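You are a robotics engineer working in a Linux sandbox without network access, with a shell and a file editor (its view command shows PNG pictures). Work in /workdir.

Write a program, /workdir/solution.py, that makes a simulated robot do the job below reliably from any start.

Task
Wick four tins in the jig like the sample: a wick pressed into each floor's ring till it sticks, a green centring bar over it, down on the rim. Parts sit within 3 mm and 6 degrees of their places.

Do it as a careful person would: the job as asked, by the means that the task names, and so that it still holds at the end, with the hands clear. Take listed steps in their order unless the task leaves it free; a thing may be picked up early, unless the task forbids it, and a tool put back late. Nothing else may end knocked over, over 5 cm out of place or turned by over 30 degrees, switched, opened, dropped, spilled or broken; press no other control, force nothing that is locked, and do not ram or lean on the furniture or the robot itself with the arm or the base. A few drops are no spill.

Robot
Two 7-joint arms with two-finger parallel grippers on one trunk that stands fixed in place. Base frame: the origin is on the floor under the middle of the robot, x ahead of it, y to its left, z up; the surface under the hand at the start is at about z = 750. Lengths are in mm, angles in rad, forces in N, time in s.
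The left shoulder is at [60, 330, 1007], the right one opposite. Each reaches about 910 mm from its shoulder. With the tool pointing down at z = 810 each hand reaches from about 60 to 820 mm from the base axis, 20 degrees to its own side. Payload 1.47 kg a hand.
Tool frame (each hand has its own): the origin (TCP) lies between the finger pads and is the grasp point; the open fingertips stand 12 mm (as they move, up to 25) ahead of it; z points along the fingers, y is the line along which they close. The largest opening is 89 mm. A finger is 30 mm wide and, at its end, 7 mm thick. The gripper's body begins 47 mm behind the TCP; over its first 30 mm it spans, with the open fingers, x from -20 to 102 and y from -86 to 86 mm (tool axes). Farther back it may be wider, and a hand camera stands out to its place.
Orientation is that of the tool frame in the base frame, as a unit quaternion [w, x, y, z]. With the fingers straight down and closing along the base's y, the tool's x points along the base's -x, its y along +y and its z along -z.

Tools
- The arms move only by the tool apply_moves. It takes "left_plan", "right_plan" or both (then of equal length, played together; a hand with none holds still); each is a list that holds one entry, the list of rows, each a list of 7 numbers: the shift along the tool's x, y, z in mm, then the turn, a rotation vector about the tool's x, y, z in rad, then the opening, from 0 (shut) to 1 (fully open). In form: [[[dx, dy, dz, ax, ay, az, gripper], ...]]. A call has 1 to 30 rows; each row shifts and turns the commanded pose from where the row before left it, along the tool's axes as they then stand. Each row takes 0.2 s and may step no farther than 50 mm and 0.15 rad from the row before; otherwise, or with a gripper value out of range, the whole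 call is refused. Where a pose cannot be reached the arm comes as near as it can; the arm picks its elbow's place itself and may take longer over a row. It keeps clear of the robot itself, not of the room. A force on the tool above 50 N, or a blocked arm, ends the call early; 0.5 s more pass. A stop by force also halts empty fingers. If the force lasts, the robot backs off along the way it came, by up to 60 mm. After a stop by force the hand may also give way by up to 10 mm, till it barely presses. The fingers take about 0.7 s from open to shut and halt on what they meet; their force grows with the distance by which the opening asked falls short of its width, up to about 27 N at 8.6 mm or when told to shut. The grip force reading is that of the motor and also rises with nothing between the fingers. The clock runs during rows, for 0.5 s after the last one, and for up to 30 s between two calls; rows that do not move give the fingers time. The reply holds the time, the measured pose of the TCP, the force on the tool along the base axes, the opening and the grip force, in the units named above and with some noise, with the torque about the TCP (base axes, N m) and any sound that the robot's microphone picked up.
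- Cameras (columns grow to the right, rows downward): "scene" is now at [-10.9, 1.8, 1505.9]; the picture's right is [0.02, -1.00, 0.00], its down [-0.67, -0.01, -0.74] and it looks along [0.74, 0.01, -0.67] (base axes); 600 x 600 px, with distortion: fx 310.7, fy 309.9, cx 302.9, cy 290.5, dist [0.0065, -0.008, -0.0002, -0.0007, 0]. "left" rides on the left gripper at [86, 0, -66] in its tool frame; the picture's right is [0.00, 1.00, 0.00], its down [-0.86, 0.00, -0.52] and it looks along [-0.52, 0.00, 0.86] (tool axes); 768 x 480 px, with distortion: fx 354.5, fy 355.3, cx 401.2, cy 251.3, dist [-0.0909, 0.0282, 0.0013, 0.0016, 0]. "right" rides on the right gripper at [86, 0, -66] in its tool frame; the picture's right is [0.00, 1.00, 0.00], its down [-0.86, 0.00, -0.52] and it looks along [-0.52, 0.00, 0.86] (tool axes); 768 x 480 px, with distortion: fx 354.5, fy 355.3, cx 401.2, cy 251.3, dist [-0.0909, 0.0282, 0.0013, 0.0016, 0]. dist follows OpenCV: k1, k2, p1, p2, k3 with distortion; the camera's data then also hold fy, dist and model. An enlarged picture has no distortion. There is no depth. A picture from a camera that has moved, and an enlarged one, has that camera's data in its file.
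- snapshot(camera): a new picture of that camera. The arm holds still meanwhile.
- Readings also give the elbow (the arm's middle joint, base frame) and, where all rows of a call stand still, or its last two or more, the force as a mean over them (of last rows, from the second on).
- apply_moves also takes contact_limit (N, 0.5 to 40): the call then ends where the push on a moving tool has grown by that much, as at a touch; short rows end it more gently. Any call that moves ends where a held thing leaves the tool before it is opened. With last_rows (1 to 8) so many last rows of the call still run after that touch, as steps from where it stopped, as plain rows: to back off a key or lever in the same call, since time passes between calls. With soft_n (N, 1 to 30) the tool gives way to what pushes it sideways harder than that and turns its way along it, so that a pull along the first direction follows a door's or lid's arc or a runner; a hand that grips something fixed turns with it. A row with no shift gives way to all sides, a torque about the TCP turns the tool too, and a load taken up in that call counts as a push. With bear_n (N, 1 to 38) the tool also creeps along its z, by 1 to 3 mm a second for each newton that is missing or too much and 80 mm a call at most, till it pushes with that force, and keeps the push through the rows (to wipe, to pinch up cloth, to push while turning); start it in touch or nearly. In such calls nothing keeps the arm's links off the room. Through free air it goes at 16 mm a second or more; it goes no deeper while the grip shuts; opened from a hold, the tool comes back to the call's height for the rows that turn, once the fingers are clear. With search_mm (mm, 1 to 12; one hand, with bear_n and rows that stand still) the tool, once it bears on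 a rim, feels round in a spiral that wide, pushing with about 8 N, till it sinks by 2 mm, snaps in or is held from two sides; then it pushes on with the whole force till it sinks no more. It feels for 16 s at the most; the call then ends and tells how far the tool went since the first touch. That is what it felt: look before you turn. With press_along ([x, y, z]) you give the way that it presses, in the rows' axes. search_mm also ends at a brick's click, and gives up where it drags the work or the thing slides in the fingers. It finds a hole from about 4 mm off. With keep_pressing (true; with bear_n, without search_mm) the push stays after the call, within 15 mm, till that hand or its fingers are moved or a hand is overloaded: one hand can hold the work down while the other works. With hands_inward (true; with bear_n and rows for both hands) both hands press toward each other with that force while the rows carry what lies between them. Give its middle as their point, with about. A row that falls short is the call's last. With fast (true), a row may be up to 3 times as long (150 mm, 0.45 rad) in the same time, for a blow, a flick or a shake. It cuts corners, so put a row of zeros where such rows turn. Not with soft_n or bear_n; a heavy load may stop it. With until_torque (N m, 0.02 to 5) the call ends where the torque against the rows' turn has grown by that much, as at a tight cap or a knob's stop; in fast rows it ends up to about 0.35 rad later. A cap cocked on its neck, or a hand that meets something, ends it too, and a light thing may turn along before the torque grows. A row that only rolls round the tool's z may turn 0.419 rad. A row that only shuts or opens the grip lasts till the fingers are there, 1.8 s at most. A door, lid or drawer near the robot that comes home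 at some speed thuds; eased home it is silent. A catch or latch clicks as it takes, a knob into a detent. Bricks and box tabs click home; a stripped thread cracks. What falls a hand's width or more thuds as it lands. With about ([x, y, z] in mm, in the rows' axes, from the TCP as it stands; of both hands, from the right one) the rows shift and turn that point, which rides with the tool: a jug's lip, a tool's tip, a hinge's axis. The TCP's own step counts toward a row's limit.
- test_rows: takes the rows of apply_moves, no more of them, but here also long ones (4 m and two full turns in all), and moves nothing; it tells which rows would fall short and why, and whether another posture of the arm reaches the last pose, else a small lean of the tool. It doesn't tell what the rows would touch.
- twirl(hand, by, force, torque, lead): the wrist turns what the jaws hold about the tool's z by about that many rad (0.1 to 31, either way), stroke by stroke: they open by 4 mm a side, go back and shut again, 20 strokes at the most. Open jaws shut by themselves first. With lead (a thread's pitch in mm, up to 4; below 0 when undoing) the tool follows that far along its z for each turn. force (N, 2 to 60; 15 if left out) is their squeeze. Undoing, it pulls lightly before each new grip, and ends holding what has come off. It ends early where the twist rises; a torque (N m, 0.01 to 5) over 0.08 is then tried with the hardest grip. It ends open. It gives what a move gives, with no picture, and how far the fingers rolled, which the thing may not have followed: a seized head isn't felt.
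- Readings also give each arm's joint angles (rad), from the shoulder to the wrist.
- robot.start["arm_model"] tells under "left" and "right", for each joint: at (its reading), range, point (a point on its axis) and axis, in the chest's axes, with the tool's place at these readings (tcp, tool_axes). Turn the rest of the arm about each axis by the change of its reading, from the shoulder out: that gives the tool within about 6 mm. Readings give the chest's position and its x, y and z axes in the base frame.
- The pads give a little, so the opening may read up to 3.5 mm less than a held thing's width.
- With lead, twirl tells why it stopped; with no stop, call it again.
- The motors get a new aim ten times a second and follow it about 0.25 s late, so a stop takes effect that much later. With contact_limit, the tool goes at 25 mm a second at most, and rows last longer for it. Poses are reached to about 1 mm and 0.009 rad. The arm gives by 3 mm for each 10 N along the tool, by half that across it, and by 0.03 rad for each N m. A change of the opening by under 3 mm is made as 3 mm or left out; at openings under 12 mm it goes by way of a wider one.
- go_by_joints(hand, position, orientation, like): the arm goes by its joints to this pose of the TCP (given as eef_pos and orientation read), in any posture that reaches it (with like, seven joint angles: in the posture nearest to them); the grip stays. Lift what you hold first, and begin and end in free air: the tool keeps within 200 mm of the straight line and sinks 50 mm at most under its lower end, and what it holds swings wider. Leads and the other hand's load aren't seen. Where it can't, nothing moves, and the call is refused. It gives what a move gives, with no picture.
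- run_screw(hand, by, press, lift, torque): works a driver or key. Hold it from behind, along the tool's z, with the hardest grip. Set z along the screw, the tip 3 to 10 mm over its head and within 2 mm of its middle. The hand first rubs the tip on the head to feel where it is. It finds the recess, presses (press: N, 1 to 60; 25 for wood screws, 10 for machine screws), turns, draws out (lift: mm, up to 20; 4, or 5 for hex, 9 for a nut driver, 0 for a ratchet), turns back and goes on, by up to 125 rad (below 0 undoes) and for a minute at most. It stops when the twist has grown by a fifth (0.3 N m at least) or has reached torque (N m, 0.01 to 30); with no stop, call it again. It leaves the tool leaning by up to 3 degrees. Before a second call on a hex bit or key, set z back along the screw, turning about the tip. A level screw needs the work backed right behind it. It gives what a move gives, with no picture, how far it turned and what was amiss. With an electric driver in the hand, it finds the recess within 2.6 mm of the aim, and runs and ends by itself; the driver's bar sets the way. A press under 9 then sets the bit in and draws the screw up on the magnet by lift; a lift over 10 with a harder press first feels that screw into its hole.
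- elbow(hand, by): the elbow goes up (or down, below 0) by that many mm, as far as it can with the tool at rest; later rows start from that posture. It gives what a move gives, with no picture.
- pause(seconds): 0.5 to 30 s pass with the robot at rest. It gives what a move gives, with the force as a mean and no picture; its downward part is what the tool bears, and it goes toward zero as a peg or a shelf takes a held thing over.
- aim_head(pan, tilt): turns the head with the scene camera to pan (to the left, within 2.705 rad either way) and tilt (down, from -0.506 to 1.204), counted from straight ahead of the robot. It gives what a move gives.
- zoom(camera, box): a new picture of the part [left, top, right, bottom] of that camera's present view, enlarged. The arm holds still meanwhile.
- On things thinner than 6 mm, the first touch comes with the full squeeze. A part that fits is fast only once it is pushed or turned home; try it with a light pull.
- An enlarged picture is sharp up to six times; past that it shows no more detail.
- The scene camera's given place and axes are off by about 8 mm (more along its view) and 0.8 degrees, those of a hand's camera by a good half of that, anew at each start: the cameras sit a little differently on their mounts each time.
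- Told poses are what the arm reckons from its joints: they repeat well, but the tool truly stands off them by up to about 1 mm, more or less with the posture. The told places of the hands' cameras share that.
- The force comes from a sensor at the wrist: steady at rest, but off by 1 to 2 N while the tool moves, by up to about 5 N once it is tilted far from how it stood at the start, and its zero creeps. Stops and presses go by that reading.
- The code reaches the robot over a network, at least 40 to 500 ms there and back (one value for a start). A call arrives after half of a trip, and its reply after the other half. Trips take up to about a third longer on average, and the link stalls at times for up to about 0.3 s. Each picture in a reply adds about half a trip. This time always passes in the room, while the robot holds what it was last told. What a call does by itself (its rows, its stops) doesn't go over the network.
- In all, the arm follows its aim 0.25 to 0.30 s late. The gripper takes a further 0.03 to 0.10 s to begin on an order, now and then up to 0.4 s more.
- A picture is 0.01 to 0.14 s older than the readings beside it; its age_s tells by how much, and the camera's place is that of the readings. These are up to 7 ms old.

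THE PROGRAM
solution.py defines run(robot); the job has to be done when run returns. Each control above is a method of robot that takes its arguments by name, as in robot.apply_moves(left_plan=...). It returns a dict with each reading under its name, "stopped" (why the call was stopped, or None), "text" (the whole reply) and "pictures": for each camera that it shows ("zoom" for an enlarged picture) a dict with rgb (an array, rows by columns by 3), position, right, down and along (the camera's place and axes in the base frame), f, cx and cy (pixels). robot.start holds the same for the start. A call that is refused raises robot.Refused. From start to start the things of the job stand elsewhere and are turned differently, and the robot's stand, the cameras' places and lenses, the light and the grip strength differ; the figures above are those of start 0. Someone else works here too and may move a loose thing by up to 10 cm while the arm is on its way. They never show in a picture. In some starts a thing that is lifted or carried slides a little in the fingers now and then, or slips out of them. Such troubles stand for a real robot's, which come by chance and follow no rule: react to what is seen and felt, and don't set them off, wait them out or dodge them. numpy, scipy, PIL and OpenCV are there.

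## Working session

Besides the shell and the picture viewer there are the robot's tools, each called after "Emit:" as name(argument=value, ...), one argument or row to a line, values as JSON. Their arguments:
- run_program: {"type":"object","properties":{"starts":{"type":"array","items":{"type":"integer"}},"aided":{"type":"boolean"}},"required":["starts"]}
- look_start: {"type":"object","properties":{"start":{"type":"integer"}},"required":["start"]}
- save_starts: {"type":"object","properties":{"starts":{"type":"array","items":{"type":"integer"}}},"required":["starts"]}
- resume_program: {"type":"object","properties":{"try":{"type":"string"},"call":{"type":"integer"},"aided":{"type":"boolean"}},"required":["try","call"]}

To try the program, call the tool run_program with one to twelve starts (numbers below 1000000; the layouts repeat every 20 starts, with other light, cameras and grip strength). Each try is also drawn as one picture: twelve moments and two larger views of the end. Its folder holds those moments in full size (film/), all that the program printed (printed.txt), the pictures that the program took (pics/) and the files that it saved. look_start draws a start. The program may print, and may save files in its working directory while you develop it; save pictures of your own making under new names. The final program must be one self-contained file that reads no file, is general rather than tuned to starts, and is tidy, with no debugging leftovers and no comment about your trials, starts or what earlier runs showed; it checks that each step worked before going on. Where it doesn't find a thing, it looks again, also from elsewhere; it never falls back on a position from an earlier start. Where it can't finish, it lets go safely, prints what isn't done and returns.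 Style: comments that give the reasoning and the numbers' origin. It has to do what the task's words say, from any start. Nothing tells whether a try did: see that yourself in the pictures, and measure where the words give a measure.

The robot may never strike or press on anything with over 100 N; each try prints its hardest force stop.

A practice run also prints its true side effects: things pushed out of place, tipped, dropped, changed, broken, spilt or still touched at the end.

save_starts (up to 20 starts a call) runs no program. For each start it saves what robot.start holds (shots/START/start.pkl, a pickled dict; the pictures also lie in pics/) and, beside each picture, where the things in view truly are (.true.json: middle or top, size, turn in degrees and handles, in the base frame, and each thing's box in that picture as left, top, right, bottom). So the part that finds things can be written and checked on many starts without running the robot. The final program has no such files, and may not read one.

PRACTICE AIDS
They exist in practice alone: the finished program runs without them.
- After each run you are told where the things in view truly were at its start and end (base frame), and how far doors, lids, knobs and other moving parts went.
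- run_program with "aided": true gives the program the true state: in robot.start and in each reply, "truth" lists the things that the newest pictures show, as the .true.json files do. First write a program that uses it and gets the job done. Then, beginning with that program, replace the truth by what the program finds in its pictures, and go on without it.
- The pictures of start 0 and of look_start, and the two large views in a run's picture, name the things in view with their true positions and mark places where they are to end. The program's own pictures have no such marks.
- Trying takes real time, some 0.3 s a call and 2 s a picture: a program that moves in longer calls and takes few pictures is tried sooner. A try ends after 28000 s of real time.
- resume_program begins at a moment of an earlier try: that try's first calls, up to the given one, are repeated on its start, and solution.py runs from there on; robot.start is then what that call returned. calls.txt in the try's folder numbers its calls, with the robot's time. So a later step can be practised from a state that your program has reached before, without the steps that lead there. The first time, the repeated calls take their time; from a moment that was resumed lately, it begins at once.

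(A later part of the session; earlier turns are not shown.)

```bash
cd /workdir; ls; ls src dev; wc -l src/*; cat dev/build.sh; cat src/p1_head.py
```

```text
__pycache__
dev
pics
runs
shots
solution.py
src
start0
dev:
a_base.py
a_job.py
a_motion.py
b_vision.py
build.sh
data.py
debug.py
e1.py
e2.py
e3.py
e4.py
e5.py
h.py
layouts.py
lib0.py
scans.py
sheet.py
src_ctx5
t1.py
t2.py
t3.py
t4.py
t5.py
t6.py
t7.py
t7.sh
t8.py
track.py
util.py
x1.py
x2.py
x3.py
x4.py
x5.py

src:
p1_head.py
p2_arm.py
p3_view.py
p4_find.py
p5_job.py
  161 src/p1_head.py
  217 src/p2_arm.py
  265 src/p3_view.py
  228 src/p4_find.py
  577 src/p5_job.py
 1448 total
#!/bin/bash
# build.sh final | build.sh dev "USE_TRUTH=1;POST=1" [extra]
cd /workdir
cat src/p1_head.py src/p3_view.py src/p4_find.py src/p2_arm.py src/p5_job.py > solution.py
if [ "$1" = dev ]; then echo "USE_TRUTH=0;POST=0;$2" >> solution.py; cat dev/debug.py $3 >> solution.py; fi
python -m py_compile solution.py && wc -l solution.py
"""Wick four candle tins: tins into the jig, a wick stuck in each ring, a bar over each wick.

The left arm does the work, since it reaches all four pockets; the right arm only brings over
what lies out of the left's reach. Everything is found with the hand cameras. Lengths are in mm
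and angles in rad, in the base frame unless said otherwise.
"""
from collections import namedtuple
from contextlib import suppress
from functools import cached_property, lru_cache
from itertools import combinations, product

import cv2
import numpy as np
from scipy import ndimage
from scipy.signal import fftconvolve
from scipy.spatial.transform import Rotation

# Sizes of the parts, as measured in pictures. Heights count from each part's own foot.
TABLE = 750.                                # first guess; the jig's top then gives the real level
JIG_HALF, JIG_TOP, POCKET_FLOOR = 92.5, 22., 12.
POCKET_PITCH, BORE, MOUTH, CHAMFER = 95., 30., 31.9, 2.6
TIN_RADIUS, RIM_RADIUS, TIN_HEIGHT, TIN_FLOOR = 29., 28.5, 42., 3.
WICK_LENGTH, STICK_WIDTH, TAB_RADIUS, TAB_TOP, PLATE_TOP = 76., 2.4, 6.9, 1.5, 8.
BAR_HALF, BAR_SIDE, BAR_TOP, BAR_HOLE, BAR_FUNNEL = 38., 9., 16., 2.75, 7.3
BOSS_HALF, BOSS = 25.5, 6.                  # the step under the bar that drops inside the rim

# spacing: the least between two of a kind; play: how far off its place one may sit; pinches:
# heights at which it may be held, the best first; width: the opening read on it; jaws: the
# opening to come in with; turn: the hand's turn that suits it.
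Kind = namedtuple('Kind', 'name height spacing play pinches width jaws turn')
TIN = Kind('tin', TIN_HEIGHT, 45., 3., (28.,), 58., 89., .8)
WICK = Kind('wick', WICK_LENGTH, 14., 2., (47., 66., 28.), 2.4, 22., .8)    # at 47 the tips clear the rim
BAR = Kind('bar', BAR_TOP, 17., 2.7, (), 18., 44., 1.9)
TALLEST = 100.                              # over the table: wicks in their tins, and the sample's
SPARE = 20.                                 # under a carried part, which may slide down in the grip
PINCH = 18.                                 # ahead of the TCP, 6 mm short of the fingertips

X, Y, UP = np.eye(3)
CAMERA = np.array([86., 0., -66.])          # in the tool frame
STRAIGHT_DOWN = -.54                        # the lean at which the hand camera looks straight down


class Mishap(Exception):
    """A step did not go as planned: look again, then try again."""


# ---------------------------------------------------------------------------------- geometry

def rot(v):
    return Rotation.from_rotvec(v).as_matrix()


def rotvec(R):
    return Rotation.from_matrix(R).as_rotvec()


def unit(v):
    return v / np.maximum(np.linalg.norm(v, axis=-1, keepdims=True), 1e-9)


def wrap(angle, period=2 * np.pi):
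    return (angle + period / 2) % period - period / 2


def heading(angle):
    return np.array([np.cos(angle), np.sin(angle), 0.])


def bearing(v):
    return np.arctan2(v[1], v[0])


def at(p, z):
    return np.array([p[0], p[1], z], float)


def apart(a, b):
    """Distance in plan."""
    return np.hypot(a[0] - b[0], a[1] - b[1])


def swing_onto(a, b):
    """The least rotation that takes the unit vector a to b."""
    axis = np.cross(a, b)
    return rot(unit(axis) * np.arctan2(np.linalg.norm(axis), a @ b))


def attitude(yaw, lean=0.):
    """Tool axes. At yaw 0 the camera is on the robot's side; a positive lean dips that side."""
    return rot(yaw * UP) @ np.diag([-1., 1., -1.]) @ rot(-lean * Y)


def yaw_and_lean(R):
    yaw = np.arctan2(-R[0, 1], R[1, 1])
    return yaw, np.arctan2(R[:, 2] @ heading(yaw), -R[2, 2])


class Pose:
    """A frame. A part's lies in the middle of its foot, with z its axis and x along a bar."""

    def __init__(self, p, R=np.eye(3)):
        self.p, self.R = np.asarray(p, float), R

    def __call__(self, points):
        return self.p + np.asarray(points) @ self.R.T

    def __mul__(self, other):
        return Pose(self(other.p), self.R @ other.R)

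    def inverse(self):
        return Pose(-self.R.T @ self.p, self.R.T)

    def moved(self, shift, turn=(0., 0., 0.), pivot=None):
        pivot, Q = self.p if pivot is None else pivot, rot(turn)
        return Pose(pivot + Q @ (self.p - pivot) + shift, Q @ self.R)

    @property
    def yaw(self):
        return bearing(self.R[:, 0])

    @property
    def tilt(self):
        return np.arccos(np.clip(self.R[2, 2], -1, 1))


@lru_cache
def finger_boxes(opening):
    """Corners of three boxes per finger in the tool frame. The tips advance as the jaws shut."""
    tip, w = np.interp(opening, [0, 18, 58, 75, 89], [24.5, 25.4, 21.5, 17.5, 12.5]), opening / 2
    spans = [((-15, 15), (w, w + 7.5), (tip - 22, tip)),
             ((-15, 15), (w, w + 15), (tip - 48, tip - 20)),
             ((-20, 20), (w - 4, w + 32), (-60, tip - 42))]
    return [np.array(list(product(*span))) * [1, side, 1] for span in spans for side in (1, -1)]


@lru_cache
def hull_points(kind):
    """Points round a part, in its own frame."""
    ring = np.array([heading(a) for a in np.arange(12) * np.pi / 6])
    if kind is TIN:
        return np.concatenate([TIN_RADIUS * ring + z * UP for z in (0, TIN_HEIGHT)] + [[0 * UP]])
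    if kind is WICK:
        return np.concatenate([TAB_RADIUS * ring, np.linspace(0, WICK_LENGTH, 8)[:, None] * UP])
    sides = (-BAR_SIDE, BAR_SIDE)
    return np.array([*product(np.linspace(-BAR_HALF, BAR_HALF, 7), sides, (BOSS, BAR_TOP)),
                     *product(np.linspace(-BOSS_HALF, BOSS_HALF, 5), sides, [0])])


class Part:
    def __init__(self, kind, pose, score=1.):
        self.kind, self.pose, self.score = kind, pose, score

    @property
    def points(self):
        return self.pose(hull_points(self.kind))

    @property
    def middle(self):
        return self.pose(self.kind.height / 2 * UP)
```

```bash
cd /workdir; cat src/p3_view.py
```

```text
# ------------------------------------------------------------------------- measuring by edges

# Colours are handled as logarithms, so that a step across an edge does not depend on the light:
# brightness, red over blue (table and wood against metal), green over the other two.
LIGHT, WARM, LIME = np.eye(3)
ANY = np.full(3, np.nan)                    # an edge of whatever colours
PAIR = np.zeros(3)                          # two such edges, a wick's stick apart

Edges = namedtuple('Edges', 'points out along cue')     # cue: what rises outward across the edge


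class View:
    """A hand camera's picture. `fix` corrects the camera's seat: shift and turn, in tool axes."""

    def __init__(self, picture, tool, opening, fix):
        self.told, self.tool, self.rims = picture, tool, []
        smooth = cv2.GaussianBlur(picture['rgb'].astype(np.float32), (0, 0), .7)
        r, g, b = np.log(smooth + 12).transpose(2, 0, 1)        # 12 keeps the darks' grain small
        self.colour = np.dstack([(r + g + b) / 3, r - b, 2 * g - r - b])
        self.clear = np.zeros(r.shape, np.uint8)
        self.clear[2:-2, 2:-2] = 1
        self.correct(fix)
        margin = 1. if np.any(fix) else 5.
        for box in finger_boxes(opening):
            self.hide(tool(box + margin * np.sign(box - box.mean(0))))
        if 1 < opening < 4:                     # the tip of a held wick shows in the slot
            self.hide(tool([*product([0], (-1.5, 1.5), (-18, 16))]), False)

    def correct(self, fix):
        told, R = self.told, self.tool.R
        self.origin = np.asarray(told['position']) + R @ fix[:3]
        self.axes = np.array([told['right'], told['down'], told['along']]) @ rot(R @ fix[3:]).T

    def hide(self, points, hidden=True):
        """Leaves out of account what the hull of these points covers."""
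        corners = np.clip(self.project(points), -1e4, 1e4).astype(np.int32)
        cv2.fillConvexPoly(self.clear, cv2.convexHull(corners), int(not hidden))

    def project(self, points):
        told = self.told
        q = (points - self.origin) @ self.axes.T
        depth = np.maximum(q[..., 2], 1.)
        x, y = q[..., 0] / depth, q[..., 1] / depth
        if told.get('dist') is not None:
            k1, k2, p1, p2, k3 = told['dist']
            r2 = np.minimum(x * x + y * y, 2.5)         # the lens model ends with the picture
            k = 1 + r2 * (k1 + r2 * (k2 + r2 * k3))
            x, y = (x * k + 2 * p1 * x * y + p2 * (r2 + 2 * x * x),
                    y * k + p1 * (r2 + 2 * y * y) + 2 * p2 * x * y)
        return np.stack([told['f'] * x + told['cx'], told.get('fy', told['f']) * y + told['cy']], -1)

    def rays(self, uv):
        told = self.told
        lens = np.array([[told['f'], 0, told['cx']], [0, told.get('fy', told['f']), told['cy']], [0, 0, 1]])
        flat = cv2.undistortPoints(uv[:, None].astype(float), lens, np.array(told['dist'], float))[:, 0]
        return np.c_[flat, np.ones(len(uv))] @ self.axes

    @cached_property
    def lines(self):
        """Thin cream lines: per pixel a vector of their contrast, at twice their angle."""
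        total = 0
        for angle in np.arange(8) * np.pi / 8:
            left, right = (self.colour - cv2.warpAffine(self.colour, np.c_[np.eye(2), 3 * heading(angle + side)[:2]],
                                                        self.clear.shape[::-1], borderMode=cv2.BORDER_REPLICATE)
                           for side in (np.pi / 2, -np.pi / 2))
            total += np.sqrt(np.maximum(np.sum(left * right, 2), 0))[..., None] * heading(2 * angle)[:2] / 2
        light, warm, lime = self.colour.transpose(2, 0, 1)
        cream = (light > 4.5) & (np.abs(warm - .4) < .36) & (np.abs(lime - .25) < .35)
        return cv2.GaussianBlur((total * cream[..., None]).astype(np.float32), (0, 0), .8)

    def read(self, image, uv):
        return cv2.remap(image, uv.astype(np.float32), None, cv2.INTER_LINEAR, borderMode=cv2.BORDER_REPLICATE)

    def pixels(self, uv):
        """Colours at a 2-D array of picture positions, and whether each is in sight."""
        return self.read(self.colour, uv), self.read(self.clear, uv) > 0

    def sample(self, points):
        return self.pixels(self.project(points))

    def behind_wall(self, points):
        """Whether the line of sight crosses the wall of one of the upright tins in `rims`."""
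        hidden, sight = np.zeros(points.shape[:-1], bool), self.origin - points
        for rim in self.rims:
            low = (points - rim)[..., :2]
            way = sight[..., :2] * np.maximum(rim[2] - points[..., 2:], 0) / sight[..., 2:]
            share = np.clip(-np.sum(low * way, -1) / (np.sum(way * way, -1) + 1e-9), 0, 1)[..., None]
            ends, nearest = np.linalg.norm([low, low + way], axis=-1), np.linalg.norm(low + share * way, axis=-1)
            hidden |= (nearest < RIM_RADIUS) & (ends.max(0) > RIM_RADIUS)
        return hidden

    def pixel_size(self, points):
        return np.maximum((points - self.origin) @ self.axes[2], 40.) / self.told['f']


def circle(centre, radius, cue, n=60):
    out = np.array([heading(a) for a in np.arange(n) * 2 * np.pi / n])
    return Edges(centre + radius * out, out, np.cross(UP, out), np.tile(cue, (n, 1)))


def straight(middle, out, along, spots, cue):
    return Edges(middle + np.outer(spots, along), *(np.tile(v, (len(spots), 1)) for v in (out, along, cue)))


def join(parts):
    return Edges(*(np.concatenate(column) for column in zip(*parts)))


def only(edges, mask):
    return Edges(*(column[mask] for column in edges))


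def facing(edges, eye):
    """Per edge point, the slope by which the eye lies outward of it."""
    sight = eye - edges.points
    return np.sum(sight * edges.out, 1) / np.maximum(sight[:, 2], 1.)


# Each outline gives a part's visible edges in its own frame, for an eye in that frame.

def pocket_centres():
    return np.array([[x, y, 0.] for x, y in product((1, -1), repeat=2)]) * POCKET_PITCH / 2


def jig_outline(eye, mouths=True):
    """The jig's frame is in the middle of its top. Only edges that face away are crisp."""
    parts = []
    for k, centre in enumerate(pocket_centres()):
        out, along = heading(k * np.pi / 2), heading((k + 1) * np.pi / 2)
        side = straight(out * JIG_HALF, out, along, np.linspace(-72, 72, 24), -LIME)
        bore, mouth = circle(centre - CHAMFER * UP, BORE, LIGHT, 48), circle(centre, MOUTH, LIGHT, 48)
        parts += [only(side, facing(side, eye) < 0), only(bore, facing(bore, eye) < .7),
                  only(mouth, (facing(mouth, eye) < .3) & mouths)]
    return join(parts)


def tin_outline(eye):
    return circle(TIN_HEIGHT * UP, RIM_RADIUS, WARM, 90)


def stick_outline(eye, start=52.):
    """The stick from `start` up, and its tip. Over 52 mm neither a tin nor a bar hides it."""
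    near, side = unit(at(eye, 0)), unit(np.cross(UP, eye))
    return join([straight(0 * UP, side, UP, np.linspace(start, WICK_LENGTH - 4, 30), PAIR),
                 straight(WICK_LENGTH * UP - STICK_WIDTH / 2 * near, UP - near, side, np.linspace(-.5, .5, 12), ANY)])


def wick_outline(eye):
    """The tab's near side is left out: there its thickness shows as a second edge."""
    tab = circle(TAB_TOP * UP, TAB_RADIUS, ANY)
    return join([only(tab, tab.out @ unit(at(eye, 0)) < .4), stick_outline(eye, 12.)])


def bar_outline(eye):
    """The silhouette, clear of its round corners, and the hole or the funnel that is in sight."""
    blur = .002 * np.linalg.norm(eye)           # what is dark shows smaller by most of a pixel
    holes = circle(BAR_TOP * UP, BAR_HOLE - blur, LIGHT, 48), circle(0 * UP, BAR_FUNNEL - blur, LIGHT, 48)
    parts = [hole for hole, way in zip(holes, (UP, -UP)) if unit(eye) @ way > .5]
    half = np.array([BAR_HALF, BAR_SIDE, (BAR_TOP - BOSS) / 2])
    for k, s, t in product((0, 1), (1, -1), (1, -1)):
        a, b, along = s * (Y, X)[k], t * UP, (X, Y)[k]
        centre = (BAR_TOP + BOSS) / 2 * UP + (half - .3 - blur * (t < 0)) * (a + b)     # .3: chamfer
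        if ((eye - centre) @ a > 0) != ((eye - centre) @ b > 0):
            edge = straight(centre, a + b, along, np.arange(4 - half[k], half[k] - 3.9, (2.5, 1)[k]), -LIME)
            past_boss = np.abs(edge.points[:, 0]) - BOSS_HALF
            edge.points[(past_boss < 0) & (t < 0), 2] -= BOSS
            parts.append(only(edge, np.abs(past_boss) > 2))
    return join(parts)


OUTLINES = {TIN: tin_outline, WICK: wick_outline, BAR: bar_outline}


def find_edges(view, pose, edges, reach):
    """Seeks the strongest colour step within `reach` mm across each edge point."""
    points = pose(edges.points)
    uv = view.project(points)
    tangent = unit(view.project(pose(edges.points + .1 * edges.along)) - uv)
    normal = np.stack([tangent[:, 1], -tangent[:, 0]], 1)
    normal *= np.sign(np.sum(normal * (view.project(pose(edges.points + .1 * edges.out)) - uv), 1))[:, None]
    size = view.pixel_size(points)[:, None]
    n, stick = int(np.clip(reach / size.mean(), 2, 80)) + 1, np.round(STICK_WIDTH / size).astype(int)
    offsets = np.arange(-2 * n - stick.max() - 4, 2 * n + stick.max() + 5) / 2      # in pixels
    spots = uv[:, None] + offsets[:, None] * normal[:, None]
    clear = view.pixels(spots)[1]
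    profile = np.mean([view.pixels(spots + k * tangent[:, None])[0] for k in (-1.5, 0, 1.5)], 0)
    slope = 2 * ndimage.gaussian_filter1d(profile, 1.6, axis=1, order=1)
    rise, steep = np.einsum('ijk,ik->ij', slope, edges.cue), np.linalg.norm(slope, axis=2)
    left, right = (np.take_along_axis(steep, (np.arange(len(offsets)) + k) % len(offsets), 1) for k in (-stick, stick))
    rise = np.where(edges.cue.any(1)[:, None], np.where(np.isnan(rise), steep, rise), np.sqrt(left * right))
    rise *= ndimage.minimum_filter1d(clear, 5, axis=1)
    peak = rise * (rise >= ndimage.maximum_filter1d(rise, 3, axis=1)) * (np.abs(offsets) <= n)
    best = np.clip(np.argmax(peak * (1 - .5 * (offsets / (n + 2)) ** 2), 1), 1, len(offsets) - 2)
    rows = np.arange(len(points))
    a, b, c = (rise[rows, best + k] for k in (-1, 0, 1))
    shift = offsets[best] + np.clip(.25 * (a - c) / np.minimum(a - 2 * b + c, -1e-9), -.5, .5)
    seen = clear[:, len(offsets) // 2] & ~view.behind_wall(points)
    weight = np.clip(peak[rows, best] / .04 - .25, 0, 1) * seen     # grain stays under 0.01 a pixel
    return uv + shift[:, None] * normal, normal * size, weight, seen


def fit(views, outline, place, spread, reaches):
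    """Moves place(x) till the outline lies on the pictures' edges, seeking in ever narrower bands.

    `spread` says how far each unknown may be expected to be from zero. Gives x and the share of
    the outline in sight that found an edge.
    """
    spread = np.asarray(spread, float)
    x = np.zeros(len(spread))
    for reach in reaches:
        pose = place(x)
        edges = [outline(pose.inverse()(view.origin)) for view in views]
        found = [find_edges(view, pose, e, reach) for view, e in zip(views, edges)]
        weight, seen = (np.concatenate([f[k] for f in found]) for k in (2, 3))

        def gaps(x):
            pose = place(x)
            return np.concatenate([np.sum((view.project(pose(e.points)) - f[0]) * f[1], 1)
                                   for view, e, f in zip(views, edges, found)])

        scale = max(reach / 5, .15)
        for widen in (3, 2, 1, 1, 1, 1):        # Gauss-Newton, false edges weighed down by degrees
            gap = gaps(x)
            J = np.stack([(gaps(x + d) - gap) * 1e3 for d in np.diag(spread * 1e-3)], 1)
            w = weight / (1 + (gap / (scale * widen)) ** 2) / (4 * scale) ** 2
            x = x - spread * np.linalg.solve(J.T @ (J * w[:, None]) + np.eye(len(x)),
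                                             J.T @ (w * gap) + x / spread)
    pixel = np.mean([np.linalg.norm(f[1][0]) for f in found])
    tolerance = max(.35, 1.2 * pixel) + .6 * (len(views) > 1)   # the arm's postures disagree a little
    return x, np.sum(weight * (np.abs(gaps(x)) < tolerance)) / max(seen.sum(), .4 * len(seen))


def fit_flat(views, outline, pose, reaches=(5., 2.5, 1.)):
    """Fits a thing that stands level at a known height."""
    def place(x):
        return pose.moved(at(x, 0), x[2] * UP)
    x, support = fit(views, outline, place, [5, 5, .1], reaches)
    return place(x), support


def fit_free(views, outline, pose, reaches=(5., 2.5, 1.)):
    def place(x):
        return pose.moved(x[:3], x[3:])
    x, support = fit(views, outline, place, [5, 5, 5, .15, .15, .15], reaches)
    return place(x), support


def calibrate(views, jig, doubt):
    """Fits the jig and the camera's seat together, to views taken with the hand turned all round.

    The seat is off by some 5 mm and half a degree. The faint mouths of the pockets join in only
    at the end, lest they be taken for the bores next to them.
    """
    fix = np.zeros(6)
    for mouths, reaches in ((False, (12., 8., 5., 3.)), (True, (1.5, 1., .7))):
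        def place(x):
            for view in views:
                view.correct(fix + x[4:])
            return jig.moved(x[:3], x[3] * UP)
        x, support = fit(views, lambda eye: jig_outline(eye, mouths), place,
                         [doubt, doubt, doubt / 3, doubt / 200, 5, 5, 5, .01, .01, .01], reaches)
        jig, fix = place(x), fix + x[4:]
    return jig, fix, support
```

```bash
cd /workdir; cat src/p4_find.py
```

```text
# ---------------------------------------------------------------------------- finding things

AREA = np.array([[-330., -560.], [200., 560.]])         # round the jig's middle
SAMPLE_PLACE, SAMPLE_HALF = np.array([200., 75., 0.]), np.array([65., 170.])   # its strip behind the jig
SURE, LEAST = .62, .5                       # scores: look-alikes stay under the second


class Plan:
    """Resamples pictures onto a level grid, on which a part has its true size and shape."""

    def __init__(self, views, low, high, step=1.5):
        self.views, self.step = views, step
        x, y = np.mgrid[low[0]:high[0]:step, low[1]:high[1]:step]
        self.grid = np.dstack([x, y, 0 * x]).astype(np.float32)

    def layers(self, z):
        return [view.sample(self.grid + z * UP) for view in self.views]

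    def offsets(self, radius):
        n = int(radius / self.step)
        return np.mgrid[-n:n + 1, -n:n + 1] * self.step

    def pool(self, layers, measure):
        """The sum of a measure of colour over the views that see each cell, and their number."""
        return sum(measure(colour) * clear for colour, clear in layers), sum(1. * clear for _, clear in layers)

    def mean(self, pooled, kernel):
        kernel = kernel / np.abs(kernel).sum()
        total, seen = fftconvolve(pooled[0], kernel, 'same').real, fftconvolve(pooled[1], np.abs(kernel), 'same')
        return total / np.maximum(seen, .7)

    def contrast(self, layers, cue, disc, ring):
        """By how much the cue is greater in a ring round each cell than in a disc on it."""
        pooled, r = self.pool(layers, lambda colour: colour @ cue), np.hypot(*self.offsets(ring[1]))
        return self.mean(pooled, 1. * ((r >= ring[0]) & (r <= ring[1]))) - self.mean(pooled, 1. * (r <= disc))

    def roundness(self, layers, radius, blur=1.5):
        """How well the edges round each cell run along a circle of this radius, from -1 to 1."""
        def direction(colour):
            slope = cv2.Sobel(colour, cv2.CV_32F, 0, 1) + 1j * cv2.Sobel(colour, cv2.CV_32F, 1, 0)
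            doubled = (slope / 8) ** 2 @ np.ones(3, np.float32)     # squared: the step's sign drops out
            return doubled / (np.abs(doubled) + .03 ** 2)
        x, y = self.offsets(radius + 3 * blur)
        kernel = np.exp(-.5 * ((np.hypot(x, y) - radius) / blur) ** 2 - 2j * np.arctan2(y, x))
        return self.mean(self.pool(layers, direction), kernel)

    def peaks(self, score, least, spacing, z, yaws=0.):
        """The score's peaks, each with its pose."""
        score, yaws, found = score.copy(), yaws + 0 * score, []
        while score.max() > least and len(found) < 12:
            cell = np.unravel_index(np.argmax(score), score.shape)
            found.append((score[cell], Pose(self.grid[cell] + z * UP, rot(yaws[cell] * UP))))
            score[np.linalg.norm(self.grid - self.grid[cell], axis=2) < spacing] = -1
        return found


def find_jig(plan, table):
    """Four circles on a square: empty pockets, or the rims of tins in them."""
    z = table + JIG_TOP
    rings = np.maximum(plan.roundness(plan.layers(z), (BORE + MOUTH) / 2, 2.),
                       plan.roundness(plan.layers(table + POCKET_FLOOR + TIN_HEIGHT), RIM_RADIUS, 2.))
    yaws = np.radians(np.arange(-45, 45, 2))
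    scores = np.array([np.min([ndimage.shift(rings, -(rot(yaw * UP) @ c)[:2] / plan.step, order=0)
                               for c in pocket_centres()], 0) for yaw in yaws])
    return [pose for _, pose in plan.peaks(scores.max(0), .15, 150, z, yaws[scores.argmax(0)])[:1]]


def spot_tins(plan, foot):
    """Rims that are greyer inside than their surroundings, and not black like the dishes."""
    layers = plan.layers(foot + TIN_HEIGHT)
    grey, dark = (plan.contrast(layers, cue, 24, (33, 42)) for cue in (WARM, LIGHT))
    return plan.peaks(plan.roundness(layers, RIM_RADIUS) * (grey > .12) * (dark < .8), .25, 45, foot)


def spot_tabs(plan, foot):
    """Grey discs on the yellow plate, on the table or on wood."""
    layers = plan.layers(foot + TAB_TOP)
    grey = plan.contrast(layers, WARM, 6, (9, 13))
    return plan.peaks(plan.roundness(layers, TAB_RADIUS, 1.) * np.clip(grey / .15, 0, 1), .2, 14, foot)


def spot_bars(plan, foot):
    """Green rectangles of the bar's size with no green round them."""
    green = plan.pool(plan.layers(foot + BAR_TOP - 4), lambda c: np.clip((c @ (LIME - WARM) - .25) / .3, 0, 1))
    x, y = plan.offsets(BAR_HALF + 14)
    share, yaws, scores = green[0] / np.maximum(green[1], 1), np.radians(np.arange(0, 180, 7.5)), []
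    for yaw in yaws:
        outside = np.maximum(np.abs(x * np.cos(yaw) + y * np.sin(yaw)) - BAR_HALF,
                             np.abs(y * np.cos(yaw) - x * np.sin(yaw)) - BAR_SIDE)
        inside, fringe = outside < 0, np.abs(outside - 4) < 4
        scores.append(cv2.filter2D(share, -1, inside / inside.sum() - fringe / fringe.sum()))
    return plan.peaks(np.max(scores, 0), .3, 25, foot, yaws[np.argmax(scores, 0)])


def stick_evidence(views, middles, axes, spots):
    """How much it looks like a stick at the spots along each of some lines, from 0 to 1."""
    points = middles[:, None] + spots[:, None] * axes[:, None]
    total, count = 0, 0
    for view in views:
        uv = view.project(points).astype(np.float32)
        run = (uv[:, -1] - uv[:, 0]) @ [1, 1j]
        lines, clear = view.read(view.lines, uv), view.read(view.clear, uv) > 0
        clear[clear] = ~view.behind_wall(points[clear])
        along = (lines @ [1, 1j] * np.exp(-2j * np.angle(run))[:, None]).real
        weight = clear * np.clip(np.abs(run) / np.ptp(spots) * 3, 0, 1)[:, None]    # end-on, it is a dot
        total, count = total + weight * np.clip(along / .12 - .15, 0, 1), count + weight
    return total / (count + .5)


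def spot_sticks(views, table):
    """Wicks that lie anyhow. A thin cream line in one picture is swept through the heights at
    which its ends could be, till it falls on such a line in the other pictures too."""
    heights = table + np.array(list(product(np.arange(1, 100, 3.), repeat=2))).T[..., None]
    found = []
    for view in views:
        strong = (np.linalg.norm(view.lines, axis=2) > .1).astype(np.uint8) * view.clear
        segments = cv2.HoughLinesP(strong, 1, np.pi / 180, 40, minLineLength=30, maxLineGap=3)
        for ends in [] if segments is None else segments.reshape(-1, 2, 2):
            rays = view.rays(ends)[:, None]
            a, b = view.origin + rays * (heights - view.origin[2]) / rays[..., 2:]
            fits = np.linalg.norm(b - a, axis=1) < WICK_LENGTH + 5
            if fits.any():
                middles, axes = (a + b)[fits] / 2, unit(b - a)[fits]
                score = stick_evidence(views, middles, axes, np.linspace(-24, 24, 7)).mean(1)
                found += [(score.max(), middles[score.argmax()], axes[score.argmax()])]
    spots, poses = np.arange(-100., 101), []
    template = np.r_[np.ones(46), np.full(20, 2.), np.full(10, -3.)] / 86       # foot + 10 to past the tip
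    for _, middle, axis in (line for line in found if line[0] > .25):
        for axis in (axis, -axis):
            score = np.correlate(stick_evidence(views, middle[None], axis[None], spots)[0], template)
            poses.append((score.max(), Pose(middle + (spots[score.argmax()] - 10) * axis, swing_onto(UP, axis))))
    return poses


# Per kind: its search, and the heights over the table at which it stands off the jig and on it.
SEARCHES = {TIN: (spot_tins, [0], [POCKET_FLOOR, JIG_TOP]),
            WICK: (spot_tabs, [0, PLATE_TOP], [POCKET_FLOOR, POCKET_FLOOR + TIN_FLOOR, JIG_TOP]),
            BAR: (spot_bars, [0, PLATE_TOP], [JIG_TOP, 35, POCKET_FLOOR + TIN_HEIGHT - BOSS])}


class Stock:
    """Finds the parts in pictures from above: the four of each kind that fit the pictures best."""

    def __init__(self, views, jig):
        self.views, self.jig, self.table = views, jig, jig.p[2] - JIG_TOP
        self.plan, self.parts = Plan(views, jig.p[:2] + AREA[0], jig.p[:2] + AREA[1]), []
        for view in views:
            view.rims = []
        for kind in (TIN, WICK, BAR):
            self.parts += [part for part in self.find(kind)[:4] if part.score > LEAST]
            for view in views:
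                view.rims = [tin.pose(TIN_HEIGHT * UP) for tin in self.of(TIN)]

    def of(self, kind):
        return [part for part in self.parts if part.kind is kind]

    def complete(self):
        """Whether all twelve stand upright and were seen well, from two places at least."""
        return sum(part.score > SURE and part.pose.tilt < .05 and len(self.seeing(part)) > 1
                   for part in self.parts) == 12

    def on_jig(self, p, margin=0.):
        return np.abs(self.jig.inverse()(p)[:2]).max() < JIG_HALF + margin

    def plausible(self, part):
        """In the work area, not the sample, and neither in the table nor in mid-air."""
        offset, height = (part.middle - self.jig.p)[:2], part.points[:, 2].min() - self.table
        return (np.all(offset > AREA[0]) and np.all(offset < AREA[1])
                and np.any(np.abs(offset - SAMPLE_PLACE[:2]) > SAMPLE_HALF)
                and -5 < height < (65 if self.on_jig(part.middle, 30) else 20))

    def seeing(self, part):
        return [view for view in self.views if view.sample(part.middle[None, None])[1].all()]

    def best(self, parts, count, spacing):
        """The best ones, leaving out those that mostly stand in line with a better one."""
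        kept = []
        for part in sorted(filter(self.plausible, parts), key=lambda part: -part.score):
            sights = [unit(part.middle - view.origin) for view in self.seeing(part)]
            if sights and len(kept) < count and all(
                    np.median(np.linalg.norm(np.cross(sights, other.middle - part.middle), axis=1)) > spacing
                    for other in kept):
                kept.append(part)
        return kept

    def fitted(self, guess, fitter, reaches):
        kind, views = guess.kind, self.seeing(guess)
        if not views:
            return Part(kind, guess.pose, 0.)
        potted = kind is WICK and any(apart(tin.pose.p, guess.pose.p) < TIN_RADIUS for tin in self.parts)
        pose, score = fitter(views, stick_outline if potted and fitter is fit_flat else OUTLINES[kind], guess.pose, reaches)
        if kind is WICK:
            evidence = stick_evidence(views, pose.p[None], pose.R[None, :, 2], np.arange(52 if potted else 30, 87., 2))[0]
            score = np.sqrt(score * max(evidence[:-6].mean() - evidence[-4:].mean(), 0))
        on_plate = abs(pose.p[2] - self.table - PLATE_TOP) < 1          # near ties go to what is usual
        score -= .08 * (pose.tilt > .01) + .05 * (fitter is fit_free) + .05 * on_plate * (-1 if kind is WICK else 1)
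        if kind is not BAR:                     # round parts get their y level, to be pinched along it
            pose = Pose(pose.p, rot(bearing(pose.R[:, 2]) * UP) @ rot(pose.tilt * Y))
        return Part(kind, pose, score)

    def find(self, kind):
        search, off, on = SEARCHES[kind]
        guesses = [Part(kind, pose, score) for level in off + on for score, pose in search(self.plan, self.table + level)
                   if self.on_jig(pose.p) == (level in on)]
        guesses = sorted(filter(self.plausible, guesses), key=lambda guess: -guess.score)[:14]
        if kind is WICK:
            guesses += [Part(WICK, tin.pose.moved(TIN_FLOOR * UP)) for tin in self.parts]
        if kind is BAR:
            guesses = [rolled(guess, k * np.pi / 2) for guess in guesses for k in range(4)]
        found = self.best([self.fitted(guess, fit_flat, (5., 3., 2.)) for guess in guesses], 6, kind.spacing)
        if sum(part.score > .85 for part in found) < 4:
            found += [self.fitted(guess, fit_free, (8., 5., 3., 2.)) for guess in self.slanted(kind, found)]
        return self.best(found, 7, kind.spacing)

    def slanted(self, kind, found):
        """Guesses for parts that rest on nothing level."""
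        if kind is WICK:
            sticks = [Part(WICK, pose, score) for score, pose in spot_sticks(self.views, self.table)]
            return [guess for way in (1, -1)    # either end may be the foot
                    for guess in self.best([s for s in sticks if way * s.pose.R[:, 2] @ [1, 1, 3] > 0], 14, 5)]
        return [Part(kind, part.pose.moved(0, pitch * np.cross(UP, part.pose.R[:, 0]), part.middle)) for part in found
                for pitch in ((0, .5, -.5) if kind is BAR else [0])]


def rolled(bar, angle):
    """The bar turned about its length, resting at the same level."""
    turned = Part(BAR, bar.pose.moved(0, angle * bar.pose.R[:, 0], bar.middle))
    return Part(BAR, turned.pose.moved((bar.points[:, 2].min() - turned.points[:, 2].min()) * UP))
```

```bash
cd /workdir; cat src/p2_arm.py
```

```text
# ------------------------------------------------------------------------------------ the arms

class Arm:
    """Rows count from the commanded pose, which is never told, so `aim` keeps track of it.

    A hand's `turn` is its yaw off the line from its shoulder, which is about the last joint's
    angle plus pi. Moves keep it between 0 and 2 pi, and so never run that joint into its stop.
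    """

    def __init__(self, robot, side):
        self.robot, self.side = robot, side
        self.sign = 1 if side == 'left' else -1
        self.shoulder = np.array([60., 330. * self.sign, 1007.])
        self.fix, self.grip = np.zeros(6), 1.
        self.read(robot.start)
        self.aim, self.landings = self.pose, 1
        self.lens = View(robot.start['pictures'][side], self.pose, self.opening, self.fix)

    def read(self, reply):
        w, x, y, z = reply[self.side + '_orientation']
        self.pose = Pose(reply[self.side + '_eef_pos'], Rotation.from_quat([x, y, z, w]).as_matrix())
        self.opening, self.force = reply[self.side + '_opening'], reply[self.side + '_force']
        self.roll = reply[self.side + '_joint angles'][6]

    def azimuth(self, p):
        return bearing(p - self.shoulder)

    def posed(self, p, turn, lean=0.):
        return Pose(p, attitude(self.azimuth(p) + self.sign * turn, lean))

    def turn_of(self, pose):
        return self.sign * (yaw_and_lean(pose.R)[0] - self.azimuth(pose.p)) % (2 * np.pi)

    def reaches(self, pose):
        """From the arm model: the wrist lies 247 mm behind the TCP and 76 mm aside, and the arm
        is stretched when that point is 649 mm from the shoulder."""
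        back = pose(-247 * UP) - self.shoulder
        axial = back @ pose.R[:, 2]
        radial = np.sqrt(max(back @ back - axial ** 2, 0))
        return np.hypot(axial, radial - 76) < 640 and .3 < self.turn_of(pose) < 5.9

    def nearest(self, p, turn, lean):
        """The pose at p, drawn toward the shoulder as far as the reach demands."""
        inward = -10 * heading(self.azimuth(p))
        poses = (self.posed(p + k * inward, turn, lean) for k in range(60))
        return next(filter(self.reaches, poses), self.aim)

    def viewpoint(self, eye):
        """The pose with the camera at `eye`, looking down; short of it, it looks out toward it."""
        eye = at(self.shoulder, eye[2]) + max(apart(eye, self.shoulder), 290) * heading(self.azimuth(eye))
        wanted = eye - self.posed(eye, np.pi, STRAIGHT_DOWN).R @ CAMERA
        got = self.nearest(wanted, np.pi, STRAIGHT_DOWN).p
        return self.posed(got, np.pi, STRAIGHT_DOWN - min(apart(got, wanted) / 300, .35))

    def call(self, control, **arguments):
        try:
            return getattr(self.robot, control)(**arguments)
        except self.robot.Refused as refusal:
            raise Mishap(f'{control} was refused ({refusal})') from None

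    def plan(self, poses):
        steps = [a.inverse() * b for a, b in zip([self.aim] + poses, poses)]
        return {self.side + '_plan': [[[*s.p.tolist(), *rotvec(s.R).tolist(), float(self.grip)] for s in steps]]}

    def can_follow(self, poses):
        some = poses[::-(len(poses) // 30 + 1)][::-1]
        return 'fall short' not in self.call('test_rows', **self.plan(some))['text']

    def change_posture(self, goal, height):
        """For where a joint would reach its end: by the joints to the goal, arriving with them in
        mid-range. That swings the hand about, so it is done from high up."""
        start, end = (self.nearest(at(pose.p, max(pose.p[2], height)), self.turn_of(pose), yaw_and_lean(pose.R)[1])
                      for pose in (self.aim, goal))
        self.line(start)
        x, y, z, w = Rotation.from_matrix(end.R).as_quat().tolist()
        self.read(self.call('go_by_joints', hand=self.side, position=end.p.tolist(), orientation=[w, x, y, z],
                            like=[0., .6, 0., 1.7, 0., 1.2, float(self.turn_of(end) - np.pi)]))
        self.aim, self.landings = self.pose, 1
        if np.linalg.norm(self.pose.p - end.p) > 10:
            raise Mishap(f'the {self.side} arm did not get there')
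        self.line(goal)

    def play(self, poses, **options):
        """One row per pose. Tells whether a touch ended it; any other stop is a mishap."""
        for first in range(0, len(poses), 30):
            start, batch = self.aim, poses[first:first + 30]
            reply = self.call('apply_moves', **self.plan(batch), **options)
            self.read(reply)
            stop, way = reply['stopped'], batch[-1].p - start.p
            if stop and 'as much as was asked' in stop:
                got = unit(way) * (unit(way) @ (self.pose.p - start.p))
                self.aim, self.landings = Pose(start.p + got, batch[-1].R), 1
                return True
            if stop or 'out of reach' in reply['text']:
                self.aim, self.landings = self.pose, 1
                raise Mishap(f'the {self.side} arm ' + (stop.split(';')[0] if stop else 'fell short'))
            self.aim = batch[-1]
            if np.linalg.norm(way) > 2:         # landings scatter by 0.5 mm round the aim: average
                self.landings = min(self.landings + 1, 6)
                self.aim = self.aim.moved((self.pose.p - self.aim.p) / self.landings)
        return False

    def steps(self, goal, step):
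        shift, turn = goal.p - self.aim.p, rotvec(goal.R @ self.aim.R.T)
        n = int(np.ceil(max(np.linalg.norm(shift) / step, np.linalg.norm(turn) / .14, 1)))
        return [self.aim.moved(shift * k / n, turn * k / n) for k in range(1, n + 1)]

    def line(self, goal, step=40., **options):
        return self.play(self.steps(goal, step), **options)

    def settle(self, goal, level=False):
        """Lands within 0.6 mm in plan, and if asked within 2.5 mrad of level.

        The arm ignores an error under 1 mm and 8 mrad, so small corrections don't work. It is
        sent aside by more than that and comes in anew, till it happens to land well.
        """
        for _ in range(10):
            tilt = rotvec(self.pose.R @ goal.R.T)
            askew = np.linalg.norm(tilt[:2]) > (.0025 if level else .015)
            if not askew and apart(self.pose.p, goal.p) < .6 and abs(self.pose.p[2] - goal.p[2]) < 1.2:
                return
            self.play(self.steps(goal.moved(2.5 * UP, .02 * askew * goal.R[:, 0]), 10.) + [goal])
            miss = self.pose.p - goal.p, rotvec(self.pose.R @ goal.R.T) * askew
            self.aim = self.aim.moved(miss[0] / 4, miss[1] / 5)

    def rise(self, by, step=25.):
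        self.line(self.aim.moved(by * UP), step)

    def press(self, force):
        """Bears straight down with this force for a second and a half."""
        idle = self.force[2]
        for _ in range(5):
            self.play([self.aim] * 8, bear_n=force, press_along=(-UP @ self.aim.R).tolist())
            borne = self.force[2] - idle
            sunk = self.pose.p[2] - .4 * borne  # the commanded pose stays as deep as the arm gave
            self.aim, self.landings = Pose(at(self.aim.p, sunk), self.aim.R), 1
            if borne > force / 2:
                return

    def jaws(self, grip):
        self.grip = min(grip, 1.)
        self.play([self.aim])

    def path(self, goal, step, bulge=0.):
        """Level poses from the present one to the goal, bowed out sideways by `bulge` mm."""
        turn = self.roll + np.pi + wrap(self.turn_of(self.aim) - self.roll - np.pi)
        start = np.array([turn, yaw_and_lean(self.aim.R)[1]])
        change = np.array([self.turn_of(goal), yaw_and_lean(goal.R)[1]]) - start
        way = at(goal.p - self.aim.p, 0)
        aside = bulge * np.cross(UP, unit(way))
        pace = np.hypot(np.linalg.norm(way), np.pi * bulge)
        spin = np.linalg.norm(change) + pace / 240          # 240 mm: the nearest to the shoulder
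        shares = np.linspace(0, 1, int(max(pace / step, spin / .14)) + 2)
        return [self.posed(self.aim.p + s * way + np.sin(np.pi * s) * aside, *(start + s * change))
                for s in shares]

    def look(self, points=None):
        """A picture from this hand's camera; an enlarged one of the points, if any are given."""
        if points is None:
            picture = self.call('snapshot', camera=self.side)['pictures'][self.side]
        else:
            self.lens.correct(self.fix)
            uv = self.lens.project((self.lens.tool * self.pose.inverse())(points))
            frame = np.array(self.lens.clear.shape[::-1])
            half = frame / 2 * np.clip(np.max((np.ptp(uv, axis=0) + 60) / frame), 1 / 6, 1)
            middle = np.clip((uv.min(0) + uv.max(0)) / 2, half, frame - half)
            box = [int(v) for v in (*(middle - half), *(middle + half))]
            picture = self.call('zoom', camera=self.side, box=box)['pictures']['zoom']
        return View(picture, self.pose, self.opening, self.fix)


# ------------------------------------------------------------------------------ keeping clear

Block = namedtuple('Block', 'pose half radius top')     # an obstacle: in plan, a rounded rectangle


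def block_round(part):
    frame = Pose(0 * UP, rot(bearing(part.pose.R[:, 0 if part.kind is BAR else 2]) * UP))
    points = frame.inverse()(part.points)
    low, high = points.min(0), points.max(0)
    half = (high - low)[:2] / 2
    return Block(Pose(frame((low + high) / 2), frame.R), half, half.min() - 2, high[2])


def beside(points, block):
    """How far each point lies outside the block, in plan."""
    corner = np.abs(block.pose.inverse()(points)[:, :2]) - block.half + block.radius
    return np.linalg.norm(np.maximum(corner, 0), axis=1) - block.radius


def clearance(points, blocks):
    """The least gap, as far as it is under 10 mm."""
    low = [points[points[:, 2] < block.top + 10] for block in blocks]
    return min([10.] + [np.maximum(beside(p, block), p[:, 2] - block.top).min() for p, block in zip(low, blocks) if len(p)])


def lift_needed(points, blocks, floor):
    """By how much the points have to rise to pass over the floor and all blocks."""
    lifts = [block.top + SPARE - np.min(points[beside(points, block) < 12, 2], initial=np.inf) for block in blocks]
    return max(lifts + [floor - points[:, 2].min()])


@lru_cache
def hand_points(opening):
    """Points all over the fingers, their links, the body, the camera and the wrist."""
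    spans = [((-9, 9), (-66 - opening / 4, 66 + opening / 4), (-60, -42)),
             ((-32, 32), (-62, 62), (-130, -56)), ((32, 102), (-25, 25), (-100, -47)),
             ((-55, 55), (-55, 55), (-260, -130))]
    points = []
    for box in finger_boxes(opening) + [np.array(list(product(*span))) for span in spans]:
        low, high = box.min(0), box.max(0)
        pitch = 9 if high[2] > -45 else 14      # under a wick's block, which is 14 wide
        grid = np.array(list(product(*(np.linspace(a, b, int((b - a) / pitch) + 2) for a, b in zip(low, high)))))
        points.append(grid[np.any((grid == low) | (grid == high), 1)])
    return np.concatenate(points)
```

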